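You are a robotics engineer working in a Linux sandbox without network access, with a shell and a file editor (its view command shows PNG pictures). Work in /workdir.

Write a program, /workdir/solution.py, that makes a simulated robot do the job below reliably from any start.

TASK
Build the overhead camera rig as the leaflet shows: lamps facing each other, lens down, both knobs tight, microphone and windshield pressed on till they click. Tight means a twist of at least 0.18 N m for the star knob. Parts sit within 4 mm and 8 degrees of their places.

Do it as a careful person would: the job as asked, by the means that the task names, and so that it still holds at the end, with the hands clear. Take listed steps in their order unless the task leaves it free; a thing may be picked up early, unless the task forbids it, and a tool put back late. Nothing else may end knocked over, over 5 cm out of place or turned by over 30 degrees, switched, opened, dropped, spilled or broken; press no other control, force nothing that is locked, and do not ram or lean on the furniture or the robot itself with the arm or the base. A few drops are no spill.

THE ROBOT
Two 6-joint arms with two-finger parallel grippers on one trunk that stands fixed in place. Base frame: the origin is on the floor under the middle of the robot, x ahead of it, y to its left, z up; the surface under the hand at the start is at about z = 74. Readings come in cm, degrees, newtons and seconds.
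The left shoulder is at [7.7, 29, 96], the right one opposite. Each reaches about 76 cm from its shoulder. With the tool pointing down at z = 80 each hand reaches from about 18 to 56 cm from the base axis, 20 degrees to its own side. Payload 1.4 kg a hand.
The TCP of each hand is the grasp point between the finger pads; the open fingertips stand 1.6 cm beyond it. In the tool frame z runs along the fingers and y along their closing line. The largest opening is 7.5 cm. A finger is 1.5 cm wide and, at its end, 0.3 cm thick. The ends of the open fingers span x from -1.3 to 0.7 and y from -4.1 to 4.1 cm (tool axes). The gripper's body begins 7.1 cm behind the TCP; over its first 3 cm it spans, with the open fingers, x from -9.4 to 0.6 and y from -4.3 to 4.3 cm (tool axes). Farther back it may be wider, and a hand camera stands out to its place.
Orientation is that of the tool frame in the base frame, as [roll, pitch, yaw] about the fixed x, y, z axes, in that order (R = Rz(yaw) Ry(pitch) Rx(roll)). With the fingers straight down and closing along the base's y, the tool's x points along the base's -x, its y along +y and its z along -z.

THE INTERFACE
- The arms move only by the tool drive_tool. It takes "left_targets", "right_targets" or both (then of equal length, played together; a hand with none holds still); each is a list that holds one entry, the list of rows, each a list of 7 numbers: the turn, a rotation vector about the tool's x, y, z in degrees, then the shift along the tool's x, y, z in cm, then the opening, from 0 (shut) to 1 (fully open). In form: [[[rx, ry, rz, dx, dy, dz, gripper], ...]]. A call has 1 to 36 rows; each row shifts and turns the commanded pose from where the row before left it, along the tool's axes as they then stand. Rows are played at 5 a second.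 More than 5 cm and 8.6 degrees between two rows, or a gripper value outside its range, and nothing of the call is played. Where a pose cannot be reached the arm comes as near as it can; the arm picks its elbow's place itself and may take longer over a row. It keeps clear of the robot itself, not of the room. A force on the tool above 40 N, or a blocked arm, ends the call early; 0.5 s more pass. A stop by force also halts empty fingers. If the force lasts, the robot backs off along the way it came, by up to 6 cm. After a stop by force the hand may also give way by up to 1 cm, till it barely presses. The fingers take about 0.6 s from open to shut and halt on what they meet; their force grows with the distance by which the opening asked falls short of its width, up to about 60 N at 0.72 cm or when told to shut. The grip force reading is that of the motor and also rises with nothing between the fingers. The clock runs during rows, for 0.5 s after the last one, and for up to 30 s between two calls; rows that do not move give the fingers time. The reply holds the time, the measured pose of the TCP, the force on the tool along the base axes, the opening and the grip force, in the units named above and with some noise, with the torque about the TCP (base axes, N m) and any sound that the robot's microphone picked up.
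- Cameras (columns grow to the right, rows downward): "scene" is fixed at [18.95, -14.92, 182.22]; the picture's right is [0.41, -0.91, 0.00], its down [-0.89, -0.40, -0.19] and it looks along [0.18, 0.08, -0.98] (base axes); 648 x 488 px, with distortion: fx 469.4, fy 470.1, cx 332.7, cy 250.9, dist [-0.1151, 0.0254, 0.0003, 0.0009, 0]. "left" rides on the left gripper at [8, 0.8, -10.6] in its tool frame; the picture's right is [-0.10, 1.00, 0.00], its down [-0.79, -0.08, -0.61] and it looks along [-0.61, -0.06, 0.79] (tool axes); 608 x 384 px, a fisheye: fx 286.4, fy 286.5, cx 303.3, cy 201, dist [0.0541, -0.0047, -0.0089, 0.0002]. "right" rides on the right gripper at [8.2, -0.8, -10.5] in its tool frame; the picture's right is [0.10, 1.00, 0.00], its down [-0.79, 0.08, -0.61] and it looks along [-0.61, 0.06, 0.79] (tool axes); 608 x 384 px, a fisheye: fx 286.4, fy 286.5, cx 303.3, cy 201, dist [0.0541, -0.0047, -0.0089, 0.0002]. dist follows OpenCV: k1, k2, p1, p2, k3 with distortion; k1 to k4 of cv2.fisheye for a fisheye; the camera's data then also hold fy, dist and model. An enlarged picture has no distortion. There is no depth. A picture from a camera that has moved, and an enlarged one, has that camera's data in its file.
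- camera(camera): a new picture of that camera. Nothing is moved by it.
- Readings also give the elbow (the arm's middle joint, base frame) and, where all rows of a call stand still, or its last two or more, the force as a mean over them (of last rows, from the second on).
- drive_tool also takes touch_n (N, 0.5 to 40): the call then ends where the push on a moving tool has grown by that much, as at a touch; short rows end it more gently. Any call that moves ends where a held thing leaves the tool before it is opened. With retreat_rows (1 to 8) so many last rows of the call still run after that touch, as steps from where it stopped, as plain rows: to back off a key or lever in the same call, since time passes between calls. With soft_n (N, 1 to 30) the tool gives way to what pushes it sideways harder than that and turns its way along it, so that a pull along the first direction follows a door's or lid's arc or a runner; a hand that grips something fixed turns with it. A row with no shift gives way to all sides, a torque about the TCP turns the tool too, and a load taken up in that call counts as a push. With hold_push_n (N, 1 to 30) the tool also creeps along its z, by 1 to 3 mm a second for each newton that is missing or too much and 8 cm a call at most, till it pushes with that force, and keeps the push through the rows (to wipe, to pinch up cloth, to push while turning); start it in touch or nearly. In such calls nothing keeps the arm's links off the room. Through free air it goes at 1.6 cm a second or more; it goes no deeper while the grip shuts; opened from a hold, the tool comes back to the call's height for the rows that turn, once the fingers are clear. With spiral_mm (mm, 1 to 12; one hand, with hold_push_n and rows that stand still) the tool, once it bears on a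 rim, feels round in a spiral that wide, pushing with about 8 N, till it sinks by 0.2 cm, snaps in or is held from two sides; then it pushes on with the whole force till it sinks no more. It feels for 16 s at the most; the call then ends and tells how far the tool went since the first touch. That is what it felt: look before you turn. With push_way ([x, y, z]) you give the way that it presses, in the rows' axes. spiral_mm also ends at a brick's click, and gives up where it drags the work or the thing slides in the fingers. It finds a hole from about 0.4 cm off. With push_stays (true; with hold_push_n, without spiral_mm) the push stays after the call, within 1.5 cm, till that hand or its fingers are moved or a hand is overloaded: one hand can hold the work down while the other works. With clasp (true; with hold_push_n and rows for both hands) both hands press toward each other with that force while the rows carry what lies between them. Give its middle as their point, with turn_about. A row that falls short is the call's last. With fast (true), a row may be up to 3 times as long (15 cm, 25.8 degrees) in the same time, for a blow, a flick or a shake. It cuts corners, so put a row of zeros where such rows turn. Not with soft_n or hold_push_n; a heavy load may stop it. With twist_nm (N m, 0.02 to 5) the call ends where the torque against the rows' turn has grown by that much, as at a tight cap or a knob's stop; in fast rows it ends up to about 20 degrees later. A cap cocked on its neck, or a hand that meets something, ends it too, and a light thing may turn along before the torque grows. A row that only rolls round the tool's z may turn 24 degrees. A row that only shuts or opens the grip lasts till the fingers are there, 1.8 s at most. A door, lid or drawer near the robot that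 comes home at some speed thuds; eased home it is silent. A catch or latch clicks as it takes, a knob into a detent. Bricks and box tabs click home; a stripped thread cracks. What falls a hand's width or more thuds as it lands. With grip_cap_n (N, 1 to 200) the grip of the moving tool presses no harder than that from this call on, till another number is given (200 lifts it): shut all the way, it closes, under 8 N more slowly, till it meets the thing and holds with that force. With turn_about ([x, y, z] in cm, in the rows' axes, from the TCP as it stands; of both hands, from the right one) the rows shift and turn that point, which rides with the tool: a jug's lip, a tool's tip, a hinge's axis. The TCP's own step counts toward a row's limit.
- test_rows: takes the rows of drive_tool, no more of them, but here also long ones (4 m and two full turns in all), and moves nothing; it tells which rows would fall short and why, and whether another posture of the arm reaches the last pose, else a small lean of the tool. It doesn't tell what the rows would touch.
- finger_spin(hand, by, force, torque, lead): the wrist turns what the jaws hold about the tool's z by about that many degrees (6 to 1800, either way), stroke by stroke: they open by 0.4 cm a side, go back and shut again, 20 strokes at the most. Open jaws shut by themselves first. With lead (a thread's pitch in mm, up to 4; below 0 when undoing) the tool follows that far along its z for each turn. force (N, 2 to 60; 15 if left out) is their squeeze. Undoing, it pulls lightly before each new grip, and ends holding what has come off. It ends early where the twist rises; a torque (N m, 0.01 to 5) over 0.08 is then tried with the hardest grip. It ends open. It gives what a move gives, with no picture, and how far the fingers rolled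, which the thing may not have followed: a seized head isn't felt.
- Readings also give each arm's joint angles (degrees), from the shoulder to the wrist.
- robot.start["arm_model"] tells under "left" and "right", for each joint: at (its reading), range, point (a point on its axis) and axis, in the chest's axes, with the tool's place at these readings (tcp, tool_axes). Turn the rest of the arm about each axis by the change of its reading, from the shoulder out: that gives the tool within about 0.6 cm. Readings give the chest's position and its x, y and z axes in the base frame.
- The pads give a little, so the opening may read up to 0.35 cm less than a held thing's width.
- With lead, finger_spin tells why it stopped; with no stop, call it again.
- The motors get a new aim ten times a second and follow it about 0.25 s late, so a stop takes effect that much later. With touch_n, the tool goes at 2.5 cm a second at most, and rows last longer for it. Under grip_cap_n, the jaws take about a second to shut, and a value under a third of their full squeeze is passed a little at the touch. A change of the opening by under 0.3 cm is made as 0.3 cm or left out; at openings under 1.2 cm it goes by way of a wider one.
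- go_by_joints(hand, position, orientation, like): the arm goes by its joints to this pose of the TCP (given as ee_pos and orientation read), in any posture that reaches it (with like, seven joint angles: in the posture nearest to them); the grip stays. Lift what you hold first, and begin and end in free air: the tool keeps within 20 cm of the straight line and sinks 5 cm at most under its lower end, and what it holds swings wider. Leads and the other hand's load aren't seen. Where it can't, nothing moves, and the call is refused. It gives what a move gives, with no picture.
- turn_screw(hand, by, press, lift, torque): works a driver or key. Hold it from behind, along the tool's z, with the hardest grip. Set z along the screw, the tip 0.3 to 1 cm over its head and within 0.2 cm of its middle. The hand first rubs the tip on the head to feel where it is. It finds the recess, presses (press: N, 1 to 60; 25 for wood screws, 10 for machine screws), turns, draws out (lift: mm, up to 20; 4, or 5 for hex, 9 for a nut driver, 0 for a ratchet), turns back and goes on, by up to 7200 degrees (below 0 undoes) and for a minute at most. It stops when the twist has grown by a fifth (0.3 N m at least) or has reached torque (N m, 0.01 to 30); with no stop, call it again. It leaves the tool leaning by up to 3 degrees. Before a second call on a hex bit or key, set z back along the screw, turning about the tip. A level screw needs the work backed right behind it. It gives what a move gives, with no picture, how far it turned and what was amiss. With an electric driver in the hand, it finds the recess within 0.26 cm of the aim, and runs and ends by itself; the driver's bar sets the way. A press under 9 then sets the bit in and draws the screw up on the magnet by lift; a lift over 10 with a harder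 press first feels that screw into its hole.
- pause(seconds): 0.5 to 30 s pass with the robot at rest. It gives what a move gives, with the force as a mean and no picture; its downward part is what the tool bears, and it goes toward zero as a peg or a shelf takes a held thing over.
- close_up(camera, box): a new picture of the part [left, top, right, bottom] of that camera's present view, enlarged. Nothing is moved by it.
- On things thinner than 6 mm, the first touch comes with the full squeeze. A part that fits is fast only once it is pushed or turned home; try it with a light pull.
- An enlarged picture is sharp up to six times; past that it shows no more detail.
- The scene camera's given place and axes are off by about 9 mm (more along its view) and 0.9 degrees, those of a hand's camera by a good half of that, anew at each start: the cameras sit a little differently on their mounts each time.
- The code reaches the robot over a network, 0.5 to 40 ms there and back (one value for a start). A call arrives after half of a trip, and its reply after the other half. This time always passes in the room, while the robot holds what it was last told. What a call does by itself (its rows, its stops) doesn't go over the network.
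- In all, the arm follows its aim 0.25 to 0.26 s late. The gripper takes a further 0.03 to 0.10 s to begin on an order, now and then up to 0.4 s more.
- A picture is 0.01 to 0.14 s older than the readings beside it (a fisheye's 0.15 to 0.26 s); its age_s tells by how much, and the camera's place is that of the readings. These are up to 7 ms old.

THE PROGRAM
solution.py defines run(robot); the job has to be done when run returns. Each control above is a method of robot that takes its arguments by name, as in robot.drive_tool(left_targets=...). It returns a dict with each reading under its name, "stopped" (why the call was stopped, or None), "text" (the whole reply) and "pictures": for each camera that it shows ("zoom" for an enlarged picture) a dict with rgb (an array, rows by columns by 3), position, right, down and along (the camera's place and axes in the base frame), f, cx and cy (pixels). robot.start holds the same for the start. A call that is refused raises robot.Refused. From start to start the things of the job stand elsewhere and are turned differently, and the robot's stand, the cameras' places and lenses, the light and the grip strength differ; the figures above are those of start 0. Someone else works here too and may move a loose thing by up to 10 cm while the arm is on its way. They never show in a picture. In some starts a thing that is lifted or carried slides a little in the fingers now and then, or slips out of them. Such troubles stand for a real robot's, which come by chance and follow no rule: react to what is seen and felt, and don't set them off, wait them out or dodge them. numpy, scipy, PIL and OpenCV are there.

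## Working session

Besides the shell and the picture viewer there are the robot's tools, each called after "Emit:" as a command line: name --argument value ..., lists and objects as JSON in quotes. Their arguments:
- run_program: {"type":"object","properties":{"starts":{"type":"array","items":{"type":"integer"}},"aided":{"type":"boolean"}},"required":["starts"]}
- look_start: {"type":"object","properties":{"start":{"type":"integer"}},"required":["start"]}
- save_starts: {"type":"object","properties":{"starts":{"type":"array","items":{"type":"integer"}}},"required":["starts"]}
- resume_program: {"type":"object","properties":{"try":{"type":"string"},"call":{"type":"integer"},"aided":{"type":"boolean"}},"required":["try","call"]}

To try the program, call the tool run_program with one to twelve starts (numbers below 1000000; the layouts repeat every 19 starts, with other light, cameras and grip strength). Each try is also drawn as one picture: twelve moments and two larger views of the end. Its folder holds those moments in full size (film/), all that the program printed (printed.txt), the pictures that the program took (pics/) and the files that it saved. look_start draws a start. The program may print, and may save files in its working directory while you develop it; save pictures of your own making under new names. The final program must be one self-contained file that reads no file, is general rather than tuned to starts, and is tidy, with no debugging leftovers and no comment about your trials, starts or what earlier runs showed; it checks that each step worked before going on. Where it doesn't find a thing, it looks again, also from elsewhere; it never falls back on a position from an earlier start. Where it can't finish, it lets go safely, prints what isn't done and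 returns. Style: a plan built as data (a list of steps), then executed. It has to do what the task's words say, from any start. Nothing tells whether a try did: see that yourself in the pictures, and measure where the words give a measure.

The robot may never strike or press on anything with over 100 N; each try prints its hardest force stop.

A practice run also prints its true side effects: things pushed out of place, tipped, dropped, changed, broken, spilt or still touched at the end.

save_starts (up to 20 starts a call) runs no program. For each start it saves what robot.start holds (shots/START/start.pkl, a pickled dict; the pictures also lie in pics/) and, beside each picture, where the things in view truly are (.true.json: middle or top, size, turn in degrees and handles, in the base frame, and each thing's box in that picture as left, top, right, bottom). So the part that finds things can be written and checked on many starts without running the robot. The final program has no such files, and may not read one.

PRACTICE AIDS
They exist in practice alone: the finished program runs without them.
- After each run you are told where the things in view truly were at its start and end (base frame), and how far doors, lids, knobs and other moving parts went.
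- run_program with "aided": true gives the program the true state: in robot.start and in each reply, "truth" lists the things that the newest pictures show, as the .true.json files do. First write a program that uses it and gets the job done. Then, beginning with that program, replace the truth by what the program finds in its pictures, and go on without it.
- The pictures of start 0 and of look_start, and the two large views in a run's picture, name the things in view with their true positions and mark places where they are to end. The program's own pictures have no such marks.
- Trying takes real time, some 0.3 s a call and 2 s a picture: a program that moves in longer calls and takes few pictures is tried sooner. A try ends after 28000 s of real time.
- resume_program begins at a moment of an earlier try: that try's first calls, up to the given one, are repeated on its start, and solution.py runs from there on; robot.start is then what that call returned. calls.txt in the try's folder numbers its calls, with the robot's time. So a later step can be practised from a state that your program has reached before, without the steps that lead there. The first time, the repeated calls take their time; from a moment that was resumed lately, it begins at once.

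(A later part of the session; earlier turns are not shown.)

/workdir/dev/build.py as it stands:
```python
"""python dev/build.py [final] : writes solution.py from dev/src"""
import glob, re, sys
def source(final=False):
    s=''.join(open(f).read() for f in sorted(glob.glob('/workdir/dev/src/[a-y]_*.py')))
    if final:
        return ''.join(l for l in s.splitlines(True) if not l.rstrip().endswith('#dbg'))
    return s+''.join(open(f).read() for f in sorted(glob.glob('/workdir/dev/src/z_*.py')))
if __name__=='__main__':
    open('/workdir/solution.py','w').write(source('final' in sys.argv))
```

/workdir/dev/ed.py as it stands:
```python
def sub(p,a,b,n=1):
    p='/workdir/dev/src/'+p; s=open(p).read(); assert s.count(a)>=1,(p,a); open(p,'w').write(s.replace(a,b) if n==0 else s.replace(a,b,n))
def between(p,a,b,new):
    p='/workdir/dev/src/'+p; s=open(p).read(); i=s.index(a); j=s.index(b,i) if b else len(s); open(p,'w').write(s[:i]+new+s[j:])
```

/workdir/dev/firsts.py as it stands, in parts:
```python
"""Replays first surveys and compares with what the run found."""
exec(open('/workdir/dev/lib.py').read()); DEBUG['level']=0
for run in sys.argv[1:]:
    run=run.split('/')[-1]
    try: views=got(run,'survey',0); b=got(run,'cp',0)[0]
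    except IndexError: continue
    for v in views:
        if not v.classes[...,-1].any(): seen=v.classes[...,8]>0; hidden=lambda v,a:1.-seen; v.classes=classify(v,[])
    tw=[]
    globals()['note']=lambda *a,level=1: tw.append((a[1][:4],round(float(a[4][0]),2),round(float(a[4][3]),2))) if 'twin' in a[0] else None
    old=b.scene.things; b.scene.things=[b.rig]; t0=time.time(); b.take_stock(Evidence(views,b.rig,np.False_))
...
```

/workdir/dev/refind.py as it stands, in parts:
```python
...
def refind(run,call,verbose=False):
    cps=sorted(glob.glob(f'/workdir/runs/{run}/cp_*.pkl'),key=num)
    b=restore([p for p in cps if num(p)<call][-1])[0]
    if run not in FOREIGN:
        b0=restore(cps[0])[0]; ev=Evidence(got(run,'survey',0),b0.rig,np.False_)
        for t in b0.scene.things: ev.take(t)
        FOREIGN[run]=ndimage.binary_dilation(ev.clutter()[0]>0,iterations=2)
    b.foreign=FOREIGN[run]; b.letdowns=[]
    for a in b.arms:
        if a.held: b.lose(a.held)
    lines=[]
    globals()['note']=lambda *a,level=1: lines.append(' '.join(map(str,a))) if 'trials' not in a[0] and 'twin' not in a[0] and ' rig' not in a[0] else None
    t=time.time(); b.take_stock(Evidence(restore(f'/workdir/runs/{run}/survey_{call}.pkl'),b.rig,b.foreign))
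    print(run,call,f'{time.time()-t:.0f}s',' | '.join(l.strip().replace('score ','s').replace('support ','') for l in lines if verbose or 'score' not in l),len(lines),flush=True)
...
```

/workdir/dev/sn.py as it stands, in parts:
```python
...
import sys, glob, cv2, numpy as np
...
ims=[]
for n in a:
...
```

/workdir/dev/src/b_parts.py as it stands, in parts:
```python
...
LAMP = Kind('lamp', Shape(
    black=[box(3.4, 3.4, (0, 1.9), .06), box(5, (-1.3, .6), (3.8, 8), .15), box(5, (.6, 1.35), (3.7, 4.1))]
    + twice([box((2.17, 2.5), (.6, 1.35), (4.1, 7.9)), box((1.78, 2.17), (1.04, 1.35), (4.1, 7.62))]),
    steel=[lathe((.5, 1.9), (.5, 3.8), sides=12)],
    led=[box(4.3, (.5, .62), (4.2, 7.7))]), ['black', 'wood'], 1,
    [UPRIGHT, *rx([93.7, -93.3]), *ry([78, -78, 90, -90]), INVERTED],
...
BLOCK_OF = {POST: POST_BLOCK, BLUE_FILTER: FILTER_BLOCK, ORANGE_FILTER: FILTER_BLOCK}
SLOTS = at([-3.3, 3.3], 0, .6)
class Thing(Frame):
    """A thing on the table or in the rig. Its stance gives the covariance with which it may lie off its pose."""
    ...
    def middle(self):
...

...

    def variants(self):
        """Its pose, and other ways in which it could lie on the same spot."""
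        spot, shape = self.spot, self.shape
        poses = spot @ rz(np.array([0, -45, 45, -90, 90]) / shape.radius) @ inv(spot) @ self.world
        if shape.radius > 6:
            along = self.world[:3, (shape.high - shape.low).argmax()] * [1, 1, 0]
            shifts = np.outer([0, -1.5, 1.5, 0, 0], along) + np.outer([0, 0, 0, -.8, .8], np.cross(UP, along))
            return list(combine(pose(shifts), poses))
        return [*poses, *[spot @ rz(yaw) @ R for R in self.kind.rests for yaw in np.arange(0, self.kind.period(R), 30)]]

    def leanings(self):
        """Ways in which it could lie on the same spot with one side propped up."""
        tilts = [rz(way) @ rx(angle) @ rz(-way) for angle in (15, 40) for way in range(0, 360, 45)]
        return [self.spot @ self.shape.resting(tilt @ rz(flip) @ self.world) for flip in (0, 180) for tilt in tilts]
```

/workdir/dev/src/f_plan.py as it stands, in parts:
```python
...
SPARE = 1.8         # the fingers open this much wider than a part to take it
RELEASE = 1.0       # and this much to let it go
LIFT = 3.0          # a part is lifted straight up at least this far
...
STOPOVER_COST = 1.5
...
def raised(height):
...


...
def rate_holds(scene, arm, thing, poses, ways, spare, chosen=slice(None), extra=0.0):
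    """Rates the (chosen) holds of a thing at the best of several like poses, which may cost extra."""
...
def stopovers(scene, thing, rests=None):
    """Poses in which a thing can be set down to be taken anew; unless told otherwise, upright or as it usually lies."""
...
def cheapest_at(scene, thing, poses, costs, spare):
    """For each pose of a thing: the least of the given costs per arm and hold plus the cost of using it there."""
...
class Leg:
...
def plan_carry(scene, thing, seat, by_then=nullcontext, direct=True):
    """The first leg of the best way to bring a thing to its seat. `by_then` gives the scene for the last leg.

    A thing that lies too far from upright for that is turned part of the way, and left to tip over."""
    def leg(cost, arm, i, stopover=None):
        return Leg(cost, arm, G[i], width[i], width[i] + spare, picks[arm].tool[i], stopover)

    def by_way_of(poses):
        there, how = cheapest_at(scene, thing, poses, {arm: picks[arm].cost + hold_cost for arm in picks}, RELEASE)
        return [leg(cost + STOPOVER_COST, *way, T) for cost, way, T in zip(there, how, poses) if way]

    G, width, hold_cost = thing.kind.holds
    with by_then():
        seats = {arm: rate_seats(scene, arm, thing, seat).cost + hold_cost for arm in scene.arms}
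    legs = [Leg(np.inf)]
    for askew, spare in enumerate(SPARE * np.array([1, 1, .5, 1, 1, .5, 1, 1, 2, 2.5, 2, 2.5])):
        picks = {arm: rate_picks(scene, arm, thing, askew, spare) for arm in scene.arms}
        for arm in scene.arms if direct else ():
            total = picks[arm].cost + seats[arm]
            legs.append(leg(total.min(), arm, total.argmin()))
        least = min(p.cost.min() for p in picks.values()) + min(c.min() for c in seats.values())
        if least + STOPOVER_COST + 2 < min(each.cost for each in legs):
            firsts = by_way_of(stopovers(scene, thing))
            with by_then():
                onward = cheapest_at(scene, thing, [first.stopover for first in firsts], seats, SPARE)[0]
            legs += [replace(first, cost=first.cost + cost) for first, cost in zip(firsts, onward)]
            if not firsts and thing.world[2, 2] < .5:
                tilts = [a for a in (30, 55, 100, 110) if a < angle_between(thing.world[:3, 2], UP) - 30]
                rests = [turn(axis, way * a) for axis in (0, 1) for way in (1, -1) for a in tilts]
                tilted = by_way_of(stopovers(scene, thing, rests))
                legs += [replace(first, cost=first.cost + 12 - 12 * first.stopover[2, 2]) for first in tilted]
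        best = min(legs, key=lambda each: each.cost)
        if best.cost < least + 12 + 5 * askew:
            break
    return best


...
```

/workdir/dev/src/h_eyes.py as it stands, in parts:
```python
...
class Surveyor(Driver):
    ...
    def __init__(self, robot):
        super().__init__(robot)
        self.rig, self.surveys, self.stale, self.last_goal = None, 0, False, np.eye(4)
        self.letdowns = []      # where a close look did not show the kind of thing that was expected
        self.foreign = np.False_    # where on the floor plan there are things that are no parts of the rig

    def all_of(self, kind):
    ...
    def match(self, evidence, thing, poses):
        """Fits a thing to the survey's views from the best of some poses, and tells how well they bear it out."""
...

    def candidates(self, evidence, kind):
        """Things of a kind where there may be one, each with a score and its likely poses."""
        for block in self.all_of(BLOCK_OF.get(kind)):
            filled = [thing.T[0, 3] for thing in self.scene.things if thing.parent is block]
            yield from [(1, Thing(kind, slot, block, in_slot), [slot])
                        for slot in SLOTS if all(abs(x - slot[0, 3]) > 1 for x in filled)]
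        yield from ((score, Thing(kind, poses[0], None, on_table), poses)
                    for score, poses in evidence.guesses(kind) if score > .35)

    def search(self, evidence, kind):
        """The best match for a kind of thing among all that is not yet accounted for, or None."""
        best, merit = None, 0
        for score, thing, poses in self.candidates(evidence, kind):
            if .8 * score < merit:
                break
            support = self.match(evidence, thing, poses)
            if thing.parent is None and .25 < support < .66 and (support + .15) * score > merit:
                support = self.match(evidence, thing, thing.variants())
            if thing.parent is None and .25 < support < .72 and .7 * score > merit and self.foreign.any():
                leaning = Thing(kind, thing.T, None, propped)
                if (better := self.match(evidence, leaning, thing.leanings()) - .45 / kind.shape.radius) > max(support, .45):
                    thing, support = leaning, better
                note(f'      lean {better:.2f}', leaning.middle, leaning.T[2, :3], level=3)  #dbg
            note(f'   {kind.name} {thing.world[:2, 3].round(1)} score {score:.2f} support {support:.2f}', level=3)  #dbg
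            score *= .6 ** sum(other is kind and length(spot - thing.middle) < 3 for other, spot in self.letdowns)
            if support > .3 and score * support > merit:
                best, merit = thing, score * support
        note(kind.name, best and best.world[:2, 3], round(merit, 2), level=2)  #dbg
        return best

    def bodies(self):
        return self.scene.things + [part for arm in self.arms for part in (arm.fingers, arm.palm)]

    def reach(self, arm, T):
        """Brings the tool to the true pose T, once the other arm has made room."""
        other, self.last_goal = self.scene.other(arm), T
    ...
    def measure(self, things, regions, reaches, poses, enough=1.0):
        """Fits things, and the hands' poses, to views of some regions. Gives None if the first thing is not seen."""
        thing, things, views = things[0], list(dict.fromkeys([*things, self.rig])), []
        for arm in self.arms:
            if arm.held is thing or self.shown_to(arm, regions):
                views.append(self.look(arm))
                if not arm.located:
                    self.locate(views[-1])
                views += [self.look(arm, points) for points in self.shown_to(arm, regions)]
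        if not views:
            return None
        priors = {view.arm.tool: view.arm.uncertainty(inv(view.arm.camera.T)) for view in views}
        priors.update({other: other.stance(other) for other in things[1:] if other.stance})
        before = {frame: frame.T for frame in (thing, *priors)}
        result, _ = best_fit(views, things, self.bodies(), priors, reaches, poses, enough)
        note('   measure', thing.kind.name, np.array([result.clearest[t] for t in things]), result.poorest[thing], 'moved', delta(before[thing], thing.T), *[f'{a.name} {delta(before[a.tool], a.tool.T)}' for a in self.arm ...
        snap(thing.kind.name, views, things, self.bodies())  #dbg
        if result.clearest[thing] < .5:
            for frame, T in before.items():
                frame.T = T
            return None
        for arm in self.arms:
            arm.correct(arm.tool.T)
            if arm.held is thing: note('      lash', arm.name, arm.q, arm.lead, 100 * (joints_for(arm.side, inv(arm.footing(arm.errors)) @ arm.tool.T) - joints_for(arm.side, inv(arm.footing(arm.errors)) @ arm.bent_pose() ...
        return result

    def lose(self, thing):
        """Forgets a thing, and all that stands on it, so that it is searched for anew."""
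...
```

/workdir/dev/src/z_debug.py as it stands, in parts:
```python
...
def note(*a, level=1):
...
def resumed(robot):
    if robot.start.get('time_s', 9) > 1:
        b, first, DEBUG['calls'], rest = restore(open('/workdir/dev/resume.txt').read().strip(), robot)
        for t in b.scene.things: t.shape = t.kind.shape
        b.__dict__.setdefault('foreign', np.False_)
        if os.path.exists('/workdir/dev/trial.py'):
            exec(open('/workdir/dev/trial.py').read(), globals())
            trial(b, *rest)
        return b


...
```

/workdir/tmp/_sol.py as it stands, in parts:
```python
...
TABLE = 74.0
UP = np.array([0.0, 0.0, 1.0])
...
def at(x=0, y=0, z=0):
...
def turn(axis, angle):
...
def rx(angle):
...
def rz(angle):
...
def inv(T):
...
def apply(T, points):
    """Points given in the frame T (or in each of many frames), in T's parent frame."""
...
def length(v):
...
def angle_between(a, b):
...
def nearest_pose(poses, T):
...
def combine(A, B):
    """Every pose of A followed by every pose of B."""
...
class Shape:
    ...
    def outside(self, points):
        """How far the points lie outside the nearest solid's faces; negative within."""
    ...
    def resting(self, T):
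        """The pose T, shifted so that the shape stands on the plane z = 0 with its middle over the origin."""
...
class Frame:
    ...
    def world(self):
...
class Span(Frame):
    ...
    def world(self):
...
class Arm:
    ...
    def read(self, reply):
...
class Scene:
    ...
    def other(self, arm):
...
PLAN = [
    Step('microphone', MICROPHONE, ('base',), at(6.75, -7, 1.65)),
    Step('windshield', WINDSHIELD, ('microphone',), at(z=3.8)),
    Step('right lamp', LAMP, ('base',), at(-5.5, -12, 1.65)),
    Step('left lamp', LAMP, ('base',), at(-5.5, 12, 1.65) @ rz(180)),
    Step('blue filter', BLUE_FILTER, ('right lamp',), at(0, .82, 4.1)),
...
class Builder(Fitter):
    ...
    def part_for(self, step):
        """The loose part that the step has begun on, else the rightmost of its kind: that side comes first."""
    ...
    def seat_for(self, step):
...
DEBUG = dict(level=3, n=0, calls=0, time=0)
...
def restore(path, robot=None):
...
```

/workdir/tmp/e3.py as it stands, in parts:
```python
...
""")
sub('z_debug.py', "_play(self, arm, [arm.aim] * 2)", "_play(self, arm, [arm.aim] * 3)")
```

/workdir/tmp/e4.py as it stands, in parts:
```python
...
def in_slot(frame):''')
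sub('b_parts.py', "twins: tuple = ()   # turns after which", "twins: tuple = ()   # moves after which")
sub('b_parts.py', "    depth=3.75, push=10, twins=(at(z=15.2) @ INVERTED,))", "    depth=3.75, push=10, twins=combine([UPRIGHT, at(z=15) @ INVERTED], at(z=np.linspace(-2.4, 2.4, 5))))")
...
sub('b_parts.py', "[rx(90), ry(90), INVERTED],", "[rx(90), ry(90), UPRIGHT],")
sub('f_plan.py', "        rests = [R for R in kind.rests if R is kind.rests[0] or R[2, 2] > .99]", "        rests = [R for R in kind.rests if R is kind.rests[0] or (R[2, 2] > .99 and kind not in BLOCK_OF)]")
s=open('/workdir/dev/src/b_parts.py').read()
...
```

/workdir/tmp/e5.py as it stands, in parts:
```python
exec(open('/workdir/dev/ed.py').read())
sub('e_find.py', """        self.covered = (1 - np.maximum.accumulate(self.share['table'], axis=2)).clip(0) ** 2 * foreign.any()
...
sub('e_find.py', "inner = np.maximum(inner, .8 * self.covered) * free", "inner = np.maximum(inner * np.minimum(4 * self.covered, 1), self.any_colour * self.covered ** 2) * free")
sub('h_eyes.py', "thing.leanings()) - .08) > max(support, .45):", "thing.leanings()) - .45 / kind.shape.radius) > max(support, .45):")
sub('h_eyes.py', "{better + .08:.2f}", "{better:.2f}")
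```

View /workdir/tmp/peek.png

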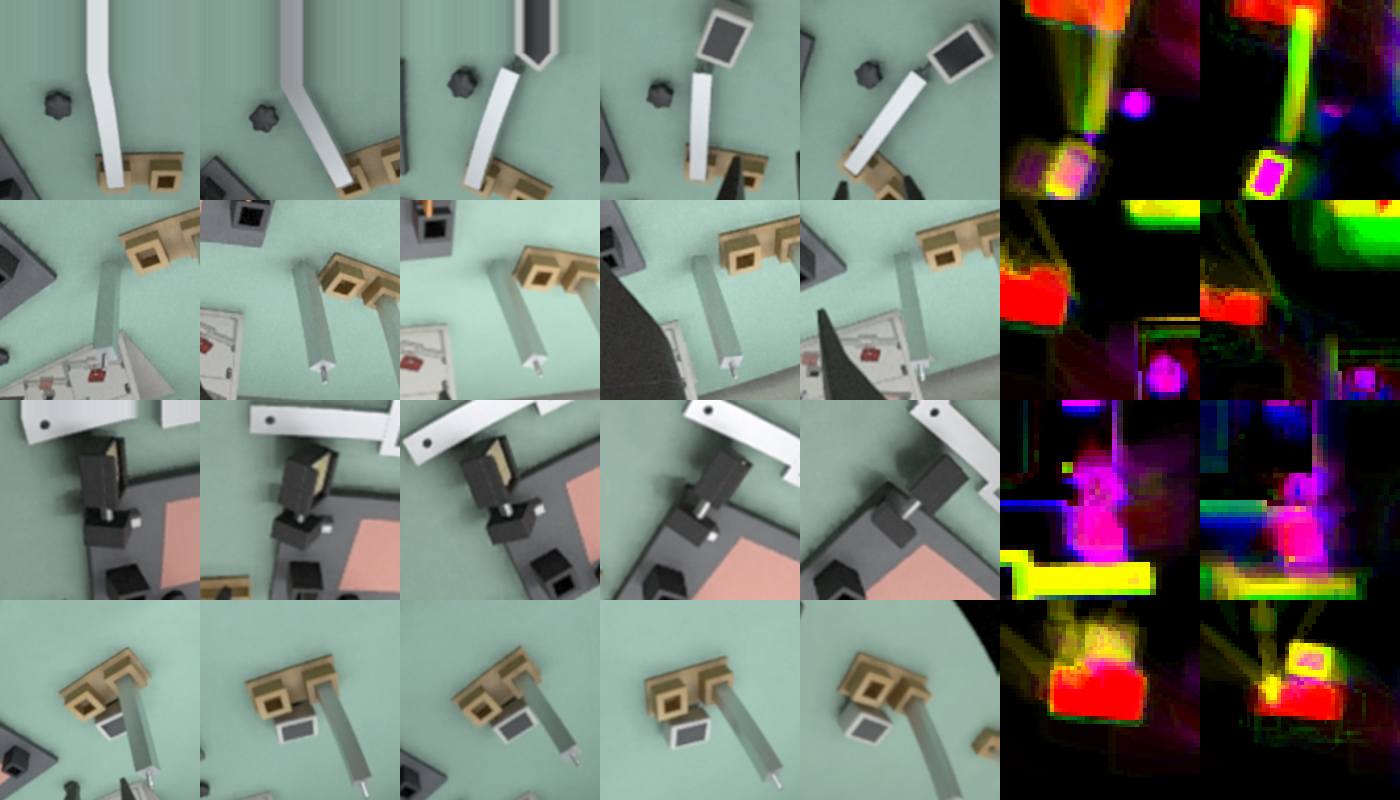

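```bash
cd /workdir && cat > tmp/e6.py <<'EOF'
exec(open('/workdir/dev/ed.py').read())
between('b_parts.py', "    def leanings(self):", None, '''    def leanings(self):
        """Ways in which it could lie on the same spot with one side propped up, or both."""
        tilts = [rz(way) @ rx(angle) @ rz(-way) for angle in (15, 40) for way in range(0, 360, 45)]
        ways = rz([0, 180]) @ self.world
        tilted, rolled = [[self.spot @ self.shape.resting(T) for T in poses] for poses in (
            combine(tilts, ways), combine(ways, rz(np.arange(0, 360 / self.kind.folds, 90))))]
        return [*tilted, *combine(at(z=[.8, 2, 3.2]), rolled)]

    def fallen(self):
        """Its pose if it drops straight onto the table and comes to rest in the nearest way."""
        rests = combine(rz(np.arange(0, 360, 5)), self.kind.rests)
        return at(*self.middle[:2], TABLE) @ nearest_pose(rests, self.shape.resting(self.world))
''')
between('h_eyes.py', "    def candidates(self, evidence, kind):", "    def bodies(self):", '''    def candidates(self, evidence, kind):
        """Things of a kind where there may be one, each with a score and its likely poses; the best come first."""
        for block in self.all_of(BLOCK_OF.get(kind)):
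            filled = [thing.T[0, 3] for thing in self.scene.things if thing.parent is block]
            yield from [(1, Thing(kind, slot, block, in_slot), [slot])
                        for slot in SLOTS if all(abs(x - slot[0, 3]) > 1 for x in filled)]
        guesses = [*evidence.guesses(kind), *[(.5, [T]) for other, T in self.falls if other is kind]]
        yield from [(score, Thing(kind, poses[0], None, on_table), poses)
                    for score, poses in sorted(guesses, key=lambda guess: -guess[0]) if score > .35]

    def search(self, evidence, kind):
        """The best match for a kind of thing among all that is not yet accounted for, or None.

        A thing that has gone missing may lean on another. That counts for less, since it fits by chance more easily."""
        best, merit = None, 0
        for score, thing, poses in self.candidates(evidence, kind):
            if .8 * score < merit:
                break
            support = self.match(evidence, thing, poses)
            if thing.parent is None and .25 < support < .66 and (support + .15) * score > merit:
                support = self.match(evidence, thing, thing.variants())
            if thing.parent is None and .12 < support < .7 and .65 * score > max(merit, .35) and self.foreign.any():
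                leaning = Thing(kind, thing.T, None, propped)
                better = self.match(evidence, leaning, thing.leanings()) - .45 / kind.shape.radius
                note(f'      lean {better:.2f}', leaning.middle, leaning.T[2, :3], level=3)  #dbg
                if better > max(support, .48):
                    thing, support = leaning, better
            note(f'   {kind.name} {thing.world[:2, 3].round(1)} score {score:.2f} support {support:.2f}', level=3)  #dbg
            score *= .6 ** sum(other is kind and length(spot - thing.middle) < 3 for other, spot in self.letdowns)
            if support > .3 and score * support > merit:
                best, merit = thing, score * support
        note(kind.name, best and best.world[:2, 3], round(merit, 2), level=2)  #dbg
        return best

''')
sub('h_eyes.py', """        self.foreign = np.False_ """, """        self.falls = []         # where each kind of thing that has slipped from a hand may have landed
        self.foreign = np.False_ """)
sub('h_eyes.py', """            if arm.held is thing:
                arm.held = None
""", """            if arm.held is thing:
                arm.held = None
                self.falls.append((thing.kind, thing.fallen()))
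""")
sub('z_debug.py', "b.__dict__.setdefault('foreign', np.False_)", "b.__dict__.setdefault('foreign', np.False_); b.__dict__.setdefault('falls', [])")
EOF
python tmp/e6.py; sed -i "s/b.letdowns=\[\]/b.letdowns=[]; b.falls=[]/" dev/refind.py; export OMP_NUM_THREADS=1
(python dev/refind.py 043_start301:654 043_start314:489 043_start305:114 043_start302:112 043_start311:775 > tmp/r1.txt 2>&1 &
python dev/refind.py  043_start317:194 043_start303:363 043_start304:269 042_start304:233 > tmp/r2.txt 2>&1; wait); cat tmp/r1.txt tmp/r2.txt | sed -E 's/ +/ /g; s/\[ /[/g; s/ \]/]/g; s/([ \[s-])0\./\1./g' | awk '{print substr($0,1,300), "...", substr($0,length($0)-100)}'
```

```text
043_start301 654 25s post [58.4 22.3] s1.00 .12 | lean .39 [65.31 -6.62 88.06] [.02 . 1.] | post [65.5 -6.7] s.59 .38 | lean .26 [83.03 11.89 78.2] [.1 .74 -.67] | post [81.3 13.5] s.58 .19 | lean .25 [78.91 13.11 80.51] [-.68 -.13 .72] | post [78.4 13.6] s.56 .20 | lean .21 [30.21 -10.02 80.24] [.4 ... 0.24] [.49 .35 .8] | post [30.5 -10.4] s.54 .21 | post [58. 17.3] s.50 .79 | post [57.97 17.28] .4 11
043_start314 489 14s post [49.4 16.9] s1.00 .15 | post [50.9 23.5] s1.00 .08 | lean .48 [40.52 18.1 77.14] [.23 .86 -.45] | post [48. 17.8] s.69 .48 | lean .68 [39.73 18.08 76.39] [.13 -.96 .23] | post [31.6 19.] s.68 .68 | post [40.8 18.3] s.67 .14 | post [27.2 -25.] s.60 .22 | post [62. -15.1] s.6 ... .8 18.3] s.67 .14 | post [27.2 -25.] s.60 .22 | post [62. -15.1] s.60 .31 | post [31.61 18.99] .46 10
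043_start305 114 11s lean .62 [45.12 -18.6 78.37] [-.69 -.47 .55] | microphone [42.6 -18.9] s.73 .62 | microphone [76.9 -27.6] s.64 .12 | microphone [44.6 -18.3] s.59 .26 | microphone [43.3 -18.9] s.58 .21 | microphone [74.8 -27.3] s.58 .16 | microphone [42.64 -18.93] .45 7 ... microphone [43.3 -18.9] s.58 .21 | microphone [74.8 -27.3] s.58 .16 | microphone [42.64 -18.93] .45 7
043_start302 112 10s lean .70 [35.12 1.11 75.69] [-.97 .23 .08] | microphone [33.8 3.8] s.76 .70 | microphone [80.8 -26.5] s.68 .29 | microphone [33.8 3.79] .53 4 ... 8] | microphone [33.8 3.8] s.76 .70 | microphone [80.8 -26.5] s.68 .29 | microphone [33.8 3.79] .53 4
043_start311 775 17s lean .35 [65.24 -17.95 74.85] [-.45 .13 .88] | star knob [65.1 -18.] s.72 .58 | lean .47 [36.14 .09 76.75] [-.36 -.68 -.64] | star knob [35.3 -1.5] s.66 .37 | star knob [71.6 13.6] s.57 .24 | star knob [42.9 -20.2] s.56 .32 | star knob [42.3 -1.2] s.55 .30 | star knob [48.2 -18. ... 2 | star knob [42.3 -1.2] s.55 .30 | star knob [48.2 -18.6] s.53 .44 | star knob [65.11 -17.96] .42 9
043_start317 194 101s lean .39 [35.8 -20.96 75.91] [.11 -.99 -.08] | lamp [39.8 -20.6] s.78 .42 | lean .45 [32.66 -20.69 77.04] [-.83 .54 .14] | lamp [28.9 -20.6] s.65 .38 | lean .26 [39.62 -21.56 77.08] [.96 .26 .12] | lamp [35.1 -22.4] s.55 .29 | lean .24 [32.88 -20.05 77.23] [-.98 .17 -.02] | lam ... -20.9] s.44 .23 | lamp [62.6 35.9] s.44 .15 | lamp [25.5 -21.4] s.43 .35 | lamp [39.78 -20.62] .33 24
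043_start303 363 30s lean .55 [38.96 6.41 75.97] [-.3 -.95 -.03] | lamp [38.3 10.4] s.83 .55 | lamp [40.4 -1.2] s.61 .42 | lamp [38.31 10.36] .46 4 ... 7] [-.3 -.95 -.03] | lamp [38.3 10.4] s.83 .55 | lamp [40.4 -1.2] s.61 .42 | lamp [38.31 10.36] .46 4
043_start304 269 28s lean .66 [51.9 -9.67 76.1] [.41 .91 -.01] | lamp [53.8 -13.2] s.83 .66 | lamp [53.75 -13.21] .55 3 ... 8s lean .66 [51.9 -9.67 76.1] [.41 .91 -.01] | lamp [53.8 -13.2] s.83 .66 | lamp [53.75 -13.21] .55 3
042_start304 233 29s lean .72 [50.7 -15.47 76.33] [.03 .98 .2] | lamp [54.6 -15.8] s.75 .72 | lamp [54.61 -15.78] .54 3 ... 9s lean .72 [50.7 -15.47 76.33] [.03 .98 .2] | lamp [54.6 -15.8] s.75 .72 | lamp [54.61 -15.78] .54 3
```

```bash
cd /workdir && cat > tmp/e7.py <<'EOF'
exec(open('/workdir/dev/ed.py').read())
sub('b_parts.py', "360 / self.kind.folds, 90))))]", "360 / self.kind.folds, 30))))]")
sub('b_parts.py', "combine(at(z=[.8, 2, 3.2]), rolled)", "combine(at(z=np.arange(.4, self.shape.radius / 2.5, 1.4)), rolled)")
between('f_plan.py', "        if least + STOPOVER_COST + 2 <", "        best = min(legs", '''        if least + STOPOVER_COST + 2 < min(each.cost for each in legs):
            firsts = by_way_of(stopovers(scene, thing))
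            legs += and_on(firsts, seats)
            if not firsts and thing.world[2, 2] < .5:
                righting = np.where(angle_between(G[:, :3, 2], -UP) < 70, hold_cost + 2, np.inf)
                legs += and_on(by_way_of(stopovers(scene, thing, [thing.fallen()])), dict.fromkeys(seats, righting))
                tilts = [a for a in (30, 55, 100, 110) if a < angle_between(thing.world[:3, 2], UP) - 30]
                rests = [turn(axis, way * a) for axis in (0, 1) for way in (1, -1) for a in tilts]
                tilted = by_way_of(stopovers(scene, thing, rests))
                legs += [replace(first, cost=first.cost + 24 - 16 * first.stopover[2, 2]) for first in tilted]
''')
sub('f_plan.py', '''    G, width, hold_cost = thing.kind.holds
    with by_then():''', '''    def and_on(firsts, costs):
        with by_then():
            onward = cheapest_at(scene, thing, [first.stopover for first in firsts], costs, SPARE)[0]
        return [replace(first, cost=first.cost + cost) for first, cost in zip(firsts, onward)]

    G, width, hold_cost = thing.kind.holds
    with by_then():''')
sub('f_plan.py', "A thing that lies too far from upright for that is turned part of the way, and left to tip over.", "A thing that can't be righted from where it lies is laid elsewhere, or turned part of the way and left to tip.")
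EOF
python tmp/e7.py; export OMP_NUM_THREADS=1
(python dev/refind.py 043_start317:194 043_start314:489  > tmp/r1.txt 2>&1 &
cat > tmp/t.py <<'EOF'
exec(open('/workdir/dev/lib.py').read()); DEBUG['level']=0
b=restore('/workdir/runs/043_start303/cp_607.pkl')[0]; b.falls=[]
step=PLAN[3]; lamp=b.part_for(step); seat=b.seat_for(step).world; b.scene.shunned=[]
rng=np.random.default_rng(0)
for k in range(7):
    lamp.T=at(*[(45,49),(36,17),(38,-30),(30,30)][k%4],TABLE)@rz(rng.uniform(0,360))@LAMP.rests[1+k]
    out=[]; t0=time.time()
    for n in range(5):
        leg=plan_carry(b.scene,lamp,seat)
        if leg.arm is None: out.append('none'); break
        if leg.stopover is None: out.append(f'seat {leg.cost:.1f}'); break
        lamp.T=leg.stopover; tilt=angle_between(lamp.T[:3,2],UP); lamp.T=lamp.fallen()
        out.append(f'{leg.arm.name} {leg.cost:.1f} tilt {tilt:.0f}')
    print(k,out,round(time.time()-t0),flush=True)
EOF
python tmp/t.py; wait); cat tmp/r1.txt | sed -E 's/ +/ /g; s/\[ /[/g; s/ \]/]/g; s/([ \[s-])0\./\1./g' | awk '{print substr($0,1,300), "...", substr($0,length($0)-50)}'
```

```text
0 ['left 8.0 tilt 0', 'seat 2.8'] 2
1 ['left 7.5 tilt 93', 'left 7.9 tilt 0', 'seat 2.8'] 2
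2 ['right 8.7 tilt 78', 'right 8.3 tilt 0', 'seat 2.9'] 1
3 ['left 8.7 tilt 78', 'seat 3.6'] 1
4 ['left 8.5 tilt 90', 'left 8.5 tilt 90', 'left 8.5 tilt 90', 'left 8.5 tilt 90', 'left 8.5 tilt 90'] 3
5 ['left 8.4 tilt 90', 'seat 3.9'] 1
6 ['right 32.3 tilt 100', 'left 9.4 tilt 0', 'seat 2.8'] 5
043_start317 194 34s lean .62 [36.36 -21.07 77.57] [.84 .52 -.17] | lamp [40.3 -21.4] s.78 .62 | lamp [36.8 -20.9] s.65 .37 | lamp [40.29 -21.36] .48 4 ... p [36.8 -20.9] s.65 .37 | lamp [40.29 -21.36] .48 4
043_start314 489 16s post [49.4 16.9] s1.00 .15 | post [50.9 23.5] s1.00 .08 | lean .48 [40.52 18.1 77.14] [.23 .86 -.45] | post [48. 17.8] s.69 .48 | lean .68 [39.73 18.08 76.39] [.13 -.96 .23] | post [31.6 19.] s.68 .68 | post [40.8 18.3] s.67 .14 | post [27.2 -25.] s.60 .22 | post [62. -15.1] s.6 ... st [62. -15.1] s.60 .31 | post [31.61 18.99] .46 10
```

```bash
cd /workdir && cat > tmp/e8.py <<'EOF'
exec(open('/workdir/dev/ed.py').read())
between('f_plan.py', "            firsts = by_way_of(stopovers(scene, thing))", "                tilts = [", '''            usual = stopovers(scene, thing)
            firsts = by_way_of(usual)
            legs += and_on(firsts, seats)
            if usual and not firsts and thing.world[2, 2] < .5:
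                righting = {arm: rate_holds(scene, arm, thing, usual, [raised(LIFT)], RELEASE).cost + hold_cost + 6
                            for arm in scene.arms}
                legs += and_on(by_way_of(stopovers(scene, thing, [thing.fallen()])), righting)
''')
EOF
python tmp/e8.py; export OMP_NUM_THREADS=1; python tmp/t.py; sed -i 's/default_rng(0)/default_rng(1)/' tmp/t.py; python tmp/t.py; cat dev/drops.py
```

```text
0 ['left 8.0 tilt 0', 'seat 2.8'] 2
1 ['left 13.2 tilt 93', 'right 8.1 tilt 0', 'seat 3.0'] 3
2 ['right 14.3 tilt 78', 'right 8.3 tilt 0', 'seat 2.9'] 3
3 ['left 14.4 tilt 78', 'seat 3.6'] 2
4 ['left 14.2 tilt 90', 'left 8.4 tilt 0', 'seat 2.8'] 3
5 ['left 14.1 tilt 90', 'seat 3.9'] 2
6 ['right 32.3 tilt 100', 'left 9.4 tilt 0', 'seat 2.8'] 12
0 ['left 14.0 tilt 94', 'right 8.0 tilt 0', 'seat 2.8'] 5
1 ['left 9.0 tilt 0', 'seat 2.8'] 1
2 ['right 14.3 tilt 78', 'right 8.3 tilt 0', 'seat 2.9'] 3
3 ['left 14.4 tilt 78', 'seat 3.6'] 2
4 ['left 14.2 tilt 90', 'left 8.4 tilt 0', 'seat 2.8'] 3
5 ['left 14.3 tilt 90', 'seat 3.9'] 2
6 ['left 32.2 tilt 100', 'left 8.3 tilt 0', 'seat 2.8'] 11
"""How often a part that lies anyhow near its way can be planned into its seat."""
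import sys; argv=sys.argv; sys.argv=argv[:1]
exec(open('/workdir/dev/dry.py').read())
def trial(seed,name):
    rng=np.random.default_rng(seed); s=sorted(HAVE)[seed%len(HAVE)]; b=builder(s)
    for step in PLAN:
        thing=b.part_for(step); seat=b.seat_for(step).world
        if step.name==name: break
        thing.T,thing.parent,thing.stance=seat,None,in_place; b.built[step.name]=thing
    a=thing.middle[:2]; thing.parent,thing.stance=None,on_table; r=seed%len(thing.kind.rests)
    for _ in range(3000):
        p=a+(seat[:2,3]-a)*rng.random()*.7+rng.normal(size=2)*5
        thing.T=at(*p,TABLE)@rz(rng.uniform(0,360))@thing.kind.rests[r]
        P=apply(thing.T,thing.shape.outline()[:,:3])
        if b.scene.distance(P,[thing]).min()>.3 and P[:,0].min()>18: break
    txt=''
    for k in range(4):
        leg=plan_carry(b.scene,thing,seat); txt+=f' {leg.cost:.0f}'
        if leg.stopover is None: break
        thing.T=leg.stopover
        if not any(abs(thing.T[2,:3]-R[2,:3]).max()<.01 for R in thing.kind.rests): thing.T=at(*thing.middle[:2],TABLE)@rz(rng.uniform(0,360)); txt+='^'
    return leg.arm is not None,f'r{r}{p.round()}{txt}'
for name in argv[2:]:
    t=time.time(); R=[trial(i,name) for i in range(int(argv[1]))]
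    print(name,sum(r[0] for r in R),'of',len(R),f'{time.time()-t:.0f}s',' | '.join(r[1] for r in R if not r[0] or '^' in r[1]),flush=True)
```

```bash
cd /workdir && W=130 dev/br 043_start313 495 760 "filter|>>|best pose" | grep -v "score" | head -42; echo; W=130 dev/br 043_start316 630 905 "filter|>>" | grep -v score | head -36
```

```text
496 measure blue filter [.75 .73 .58] .75 moved [-.01 .05 -. .29 -.4 .76]
499 shut .23 for .3
500 DROP blue filter [41.3 -23.68 80.3]
502 MISHAP the arm was stopped: DROPPED
554 blue filter [41.57 -23.76] .55
557 measure blue filter [.79 .74 .91] .79 moved [-.04 -.07 .05 .87 7.2 -3.36]
557 leg right 2.47 width .3 lean .46 15.0 hold [-.1 . 6.2] via None
561 measure blue filter [.77 .74 .5] .77 moved [.29 .13 .11 -5.1 .06 -.96]
563 shut .23 for .3
564 best pose 1.11
570 measure blue filter [.8 .75 .89] .5 moved [-.69 -.05 1.1 .05 -.63 -.64]
575 measure blue filter [.68 .57 .89] .46 moved [-.04 .07 -.06 .35 .34 1.21]
580 measure blue filter [.69 .56 .89] .46 moved [-.03 .04 .01 .12 .06 .97]
590 blocked [2.16 -1.58 -8.17] [. .4 -.2]
602 measure blue filter [.69 .53 .88] .46 moved [-.05 .03 -.03 -.2 .45 1.14]
607 measure blue filter [.64 .56 .88] .46 moved [-.02 . .04 .06 -.06 .01]
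634 measure blue filter [.61 .55 .75] .25 moved [-.02 -.02 .04 -.09 -.11 -.14]
639 measure blue filter [.55 .55 .73] .41 moved [.01 .03 -.01 .15 -.13 .36]
663 blocked [6.53 2.79 5.86] [.7 1.9 11.6]
667 measure blue filter [.62 .58 .74] .43 moved [-.02 -.04 -.03 .04 .63 -1.47]
675 measure blue filter [.56 .57 .75] .46 moved [-.02 .03 .04 .05 -.02 .95]
681 measure blue filter [.63 .58 .74] .39 moved [-.03 -.05 -.02 -.15 .24 -1.07]
694 blocked [-7.98 -1.75 .24] [-2.4 -1.3 15.2]
699 blocked [-8.43 -3.99 .28] [-1.6 .3 12.3]
704 blocked [-1.44 -1.94 5.18] [-.7 .3 12.5]
708 measure blue filter [.67 .52 .74] .14 moved [.18 .07 -.01 .17 1.92 1.11]
712 measure blue filter [.67 .48 .77] .67 moved [-.31 -.06 1.55 .7 -.74 -2.19]
717 measure blue filter [.71 .56 .83] .71 moved [.07 .01 -.09 .4 .96 -.55]
720 blocked [-3.94 -4.17 -12.46] [-1.5 -.3 10.]
720 MISHAP the hand has met something
722 best pose inf
722 best pose inf
747 >> heard: thud, thud, thud
757 filter block None 0
757 orange filter [43.15 29.64] .46
757 best pose inf
757 best pose inf
757 MISHAP the blue filter cannot be put there as it is held
758 best pose inf
758 best pose inf
758 MISHAP the blue filter cannot be put there as it is held
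759 best pose inf

632 shut .22 for .3
634 DROP orange filter [48.51 -14.89 90.17]
635 >> heard: thud
636 MISHAP the arm was stopped: DROPPED
681 orange filter [68.24 -13.89] .64
684 measure orange filter [.79 .78] .71 moved [. -.02 -.07 .05 -.34 .26]
684 MISHAP the orange filter is out of reach
727 orange filter [50.49 -41.47] .44
730 measure orange filter [.67 .73] .67 moved [.38 -.01 6.08 .01 -179.9 -.07]
730 leg right 25.42 width 4.2 lean 35.02 55.0 hold [-. -1.69 5.66] via None
734 measure orange filter [.66 .] .66 moved [.12 . -.35 . -.13 .]
738 shut 4.3 for 4.2
746 measure orange filter [.67 .82 .92] .33 moved [.06 -.94 -.86 -1.94 . 3.01]
752 measure orange filter [.73 .53 .92] .33 moved [-.03 -.55 -.02 -4.13 .3 -.69]
758 measure orange filter [.64 .53 .94] .4 moved [-.02 -.5 .15 -5.24 -.2 -1.99]
764 measure orange filter [.64 .69 .92] .3 moved [-. -.4 .13 -4.51 .16 1.69]
773 measure orange filter [.58 .52 .9] .25 moved [. -.24 .16 -1.49 -.07 -1.02]
781 measure orange filter [.6 .83 .91] .45 moved [-.03 -.45 .04 -5.68 .31 -.12]
789 blocked [7.38 2.61 23.12] [-.7 .6 5.]
789 MISHAP the hand has met something
798 measure orange filter [.5 .8 .81] .34 moved [.01 -.95 .56 -11.95 .8 7.02]
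798 MISHAP the orange filter is not seen in the hand
801 >> stopped in row 15 (right hand): the held thing left the tool; the commanded pose is now the measured one
840 filter block [46.39 -19.5] .33
846 measure orange filter [.32 .85 .95] .09 moved [-.25 -3.97 -.19 -34.13 1.36 3.84]
846 MISHAP the orange filter is not seen in the hand
852 measure orange filter [.08 .89 .89] .08 moved [-.04 .18 -.09 -3.36 -.36 -.38]
855 measure orange filter [.18 .68 .74] .18 moved [.24 -.05 .65 .41 -2.85 -2.]
860 measure orange filter [.43 .87 .91] .2 moved [-.34 -.32 -.32 -.75 5.1 3.5]
900 orange filter [47.77 10.53] .34
904 measure orange filter [.24 .9] .24 moved [.03 . .03 -. -.14 -.]
```

```bash
cd /workdir && sed -n '719,757p' runs/043_start313/calls.txt | cut -c1-110; ls runs/043_start313/pics | sed -n '1,3p;600,606p'; dev/st 043_start313 502 557 | cut -c1-150
```

```text
719 871.7 s drive_tool
720 873.2 s drive_tool
721 875.2 s drive_tool
722 876.3 s drive_tool
723 879.9 s drive_tool
724 882.4 s drive_tool
725 883.8 s drive_tool
726 885.3 s drive_tool
727 885.3 s camera
728 888.1 s drive_tool
729 888.1 s camera
730 890.7 s drive_tool
731 890.8 s camera
732 892.3 s drive_tool
733 892.4 s camera
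734 894.1 s drive_tool
735 894.2 s camera
736 896.3 s drive_tool
737 896.4 s camera
738 899.1 s drive_tool
739 899.2 s camera
740 900.9 s drive_tool
741 901.0 s camera
742 902.5 s drive_tool
743 904.1 s drive_tool
744 904.1 s camera
745 906.9 s drive_tool
746 907.0 s camera
747 909.5 s drive_tool
748 909.5 s camera
749 911.1 s drive_tool
750 911.2 s camera
751 912.9 s drive_tool
752 913.0 s camera
753 915.0 s drive_tool
754 915.0 s camera
755 917.8 s drive_tool
756 917.8 s camera
757 919.6 s drive_tool
000_left.json
000_left.png
000_right.json
438_right.png
440_right.json
440_right.png
443_right.json
443_right.png
444_zoom.json
444_zoom.png
502 MISHAP the arm was stopped: DROPPED
506 measure lamp [.88 .84] .88 moved [.03 .37 -.08 -1.27 -.51 .37] right [-.12 -.05 .08 . -.08 -.36]
506 seated [-.04 .39 -.07 -1.35 -.2 .11]
506 lookout left 592 .93 1.0 25.05
511 measure lamp [.85 .84] .77 moved [-.07 -.15 .28 1.81 .53 -.16] left [-.03 -.07 -.12 -.17 .28 .23] right [.12 -.06 -.14 -.46 .08 .17]
511 seated [-.11 .25 .21 .46 .33 -.05]
511 lookout right 502 1.26 .88 20.1
516 measure lamp [.89 .86] .71 moved [.02 -.2 -.09 -.1 -.06 .53] left [-.03 .06 .01 .16 .12 -.05] right [.07 .01 -. .09 . .25]
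516 seated [-.09 .05 .12 .36 .27 .48]
554 rig .77 .11 [-.01 . -. -. . -.07]
554 twin star knob [60.65 9.81] [-. -. 1.] [.74 .45 110.75 .59]
554 twin star knob [30.12 34.76] [-. -. 1.] [.64 .38 79.24 .61]
554 blue filter [41.57 -23.76] .55
554 lookout right 575 1.34 1.0 19.93
557 measure blue filter [.79 .74 .91] .79 moved [-.04 -.07 .05 .87 7.2 -3.36] right [-.03 -. .02 -.01 .16 .]
557 leg right 2.47 width .3 lean .46 15.0 hold [-.1 . 6.2] via None
```

```bash
cd /workdir && python dev/sn.py 043_start313 570 717 && python -c "
import cv2
a=cv2.imread('tmp/sn.png'); cv2.imwrite('tmp/sn.png',cv2.resize(a,None,fx=1500/a.shape[1],fy=1500/a.shape[1],interpolation=cv2.INTER_AREA))"
```

```text
(no output)
```

View /workdir/tmp/sn.png

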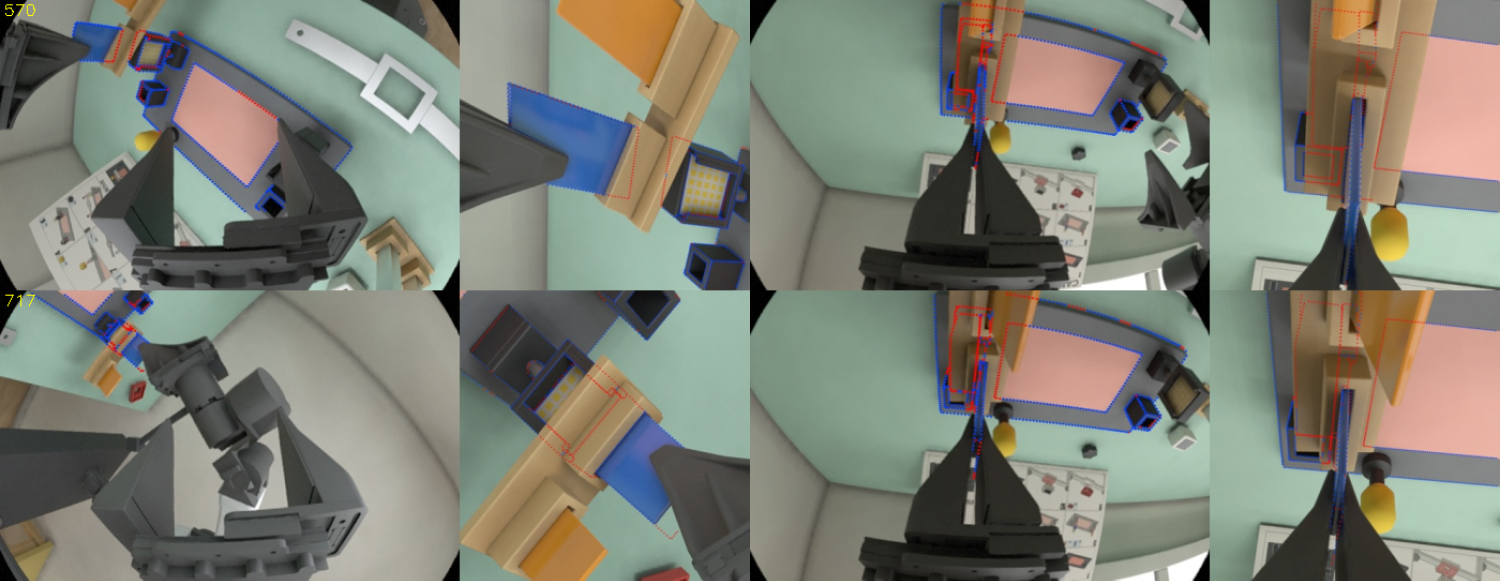

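```bash
cd /workdir && cat > tmp/e9.py <<'EOF'
exec(open('/workdir/dev/ed.py').read())
sub('h_eyes.py', "            if support > .3 and score * support > merit:\n", "            if support > .3 and score * support > merit and not any(map(thing.within, self.scene.things)):\n")
sub('b_parts.py', "    def variants(self):", '''    def within(self, other):
        return other.shape.outside(apply(inv(other.world), self.middle)) < -.1

    def variants(self):''')
EOF
python tmp/e9.py; export OMP_NUM_THREADS=1; (python dev/firsts.py runs/038_* > tmp/r1.txt 2>&1 & python dev/firsts.py runs/042_start30[1-4] runs/043_start31* > tmp/r2.txt 2>&1; wait); cat tmp/r1.txt tmp/r2.txt | sed -E 's/([:\/])0\./\1./g; s/ (lamp|star|post):[.0-9]+\/-?\.[0-6][0-9]?//g' | cut -c1-200
```

```text
Traceback (most recent call last):
  File "/workdir/dev/firsts.py", line 11, in <module>
    old=b.scene.things; b.scene.things=[b.rig]; t0=time.time(); b.take_stock(Evidence(views,b.rig,np.False_))
                                                                ~~~~~~~~~~~~^^^^^^^^^^^^^^^^^^^^^^^^^^^^^^^^^
  File "/workdir/tmp/_sol.py", line 1782, in take_stock
    if len(self.all_of(kind)) <= INVENTORY[:i].count(kind) and (thing := self.search(evidence, kind)):
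                                                                         ~~~~~~~~~~~^^^^^^^^^^^^^^^^
  File "/workdir/tmp/_sol.py", line 1824, in search
    for score, thing, poses in self.candidates(evidence, kind):
                               ~~~~~~~~~~~~~~~^^^^^^^^^^^^^^^^
  File "/workdir/tmp/_sol.py", line 1815, in candidates
    guesses = [*evidence.guesses(kind), *[(.5, [T]) for other, T in self.falls if other is kind]]
                                                                    ^^^^^^^^^^
AttributeError: 'Builder' object has no attribute 'falls'
Traceback (most recent call last):
  File "/workdir/dev/firsts.py", line 11, in <module>
    old=b.scene.things; b.scene.things=[b.rig]; t0=time.time(); b.take_stock(Evidence(views,b.rig,np.False_))
                                                                ~~~~~~~~~~~~^^^^^^^^^^^^^^^^^^^^^^^^^^^^^^^^^
  File "/workdir/tmp/_sol.py", line 1782, in take_stock
    if len(self.all_of(kind)) <= INVENTORY[:i].count(kind) and (thing := self.search(evidence, kind)):
                                                                         ~~~~~~~~~~~^^^^^^^^^^^^^^^^
  File "/workdir/tmp/_sol.py", line 1824, in search
    for score, thing, poses in self.candidates(evidence, kind):
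                               ~~~~~~~~~~~~~~~^^^^^^^^^^^^^^^^
  File "/workdir/tmp/_sol.py", line 1815, in candidates
    guesses = [*evidence.guesses(kind), *[(.5, [T]) for other, T in self.falls if other is kind]]
                                                                    ^^^^^^^^^^
AttributeError: 'Builder' object has no attribute 'falls'
```

```bash
cd /workdir && sed -i 's/old=b.scene.things;/b.falls=[]; b.foreign=np.False_; old=b.scene.things;/' dev/firsts.py; export OMP_NUM_THREADS=1; (python dev/firsts.py runs/038_* > tmp/r1.txt 2>&1 & python dev/firsts.py runs/042_start30[1-4] runs/043_start31* > tmp/r2.txt 2>&1; wait); cat tmp/r1.txt tmp/r2.txt | sed -E 's/([:\/])0\./\1./g; s/ (lamp|star|post):[.0-9]+\/-?0?\.[0-6][0-9]?//g' | cut -c1-200
```

```text
038_start180 16 [] 25 post:.35/2.31 post:.32/.72 star:.67/.79
038_start190 16 [] 22
038_start192 16 [] 27 lamp:.73/.74 lamp:.73/.74
038_start193 16 [] 27
038_start196 16 [] 28
038_start197 16 [] 50 lamp:.39/-3.65 lamp:.56/.8 lamp:.56/.8
038_start198 16 [] 26
038_start199 16 [] 26
038_start200 16 [] 23
038_start203 16 [] 52 lamp:.36/4.29
038_start204 16 [] 22
038_start205 16 [] 27 star:.41/1.38
042_start301 16 [] 27
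042_start302 16 [('lamp', array([ 77., -26.,  78.]), 6.0)] 48 lamp:.77/1.43
042_start303 16 [] 39 lamp:.59/1.02 lamp:.62/.97
042_start304 16 [] 15 lamp:.72/.92 lamp:.72/.92
043_start311 16 [] 55 lamp:.37/26.18 lamp:.37/26.18
043_start312 16 [] 17
043_start313 16 [] 30 star:.78/.84 star:.78/.84
043_start314 16 [] 29
043_start315 16 [] 16
043_start316 16 [] 29 lamp:.58/1.13
043_start317 16 [] 35
```

```bash
cd /workdir && echo "{'microphone':.25,'windshield':.2,'lamp':.5,'blue filter':0,'orange filter':0,'post':.35,'cross bar':.2,'star knob':.35,'cradle':.25,'camera':.25}" > dev/dropcfg.txt && python dev/build.py && python dev/lint.py | grep -v "unused local"; rm -rf runs/03[0-7]_*/pics runs/042_*/pics
```

```text
UNDEFINED trial in resumed 2652
unused io
unused persistent_id
unused persistent_load
attrs never read {'__getstate__', '__setstate__', '__repr__'}
attrs never set {'STRAY', 'PRIOR', 'USUAL', '__dict__'}
lines 2694 >120: 15 >130: 13
```

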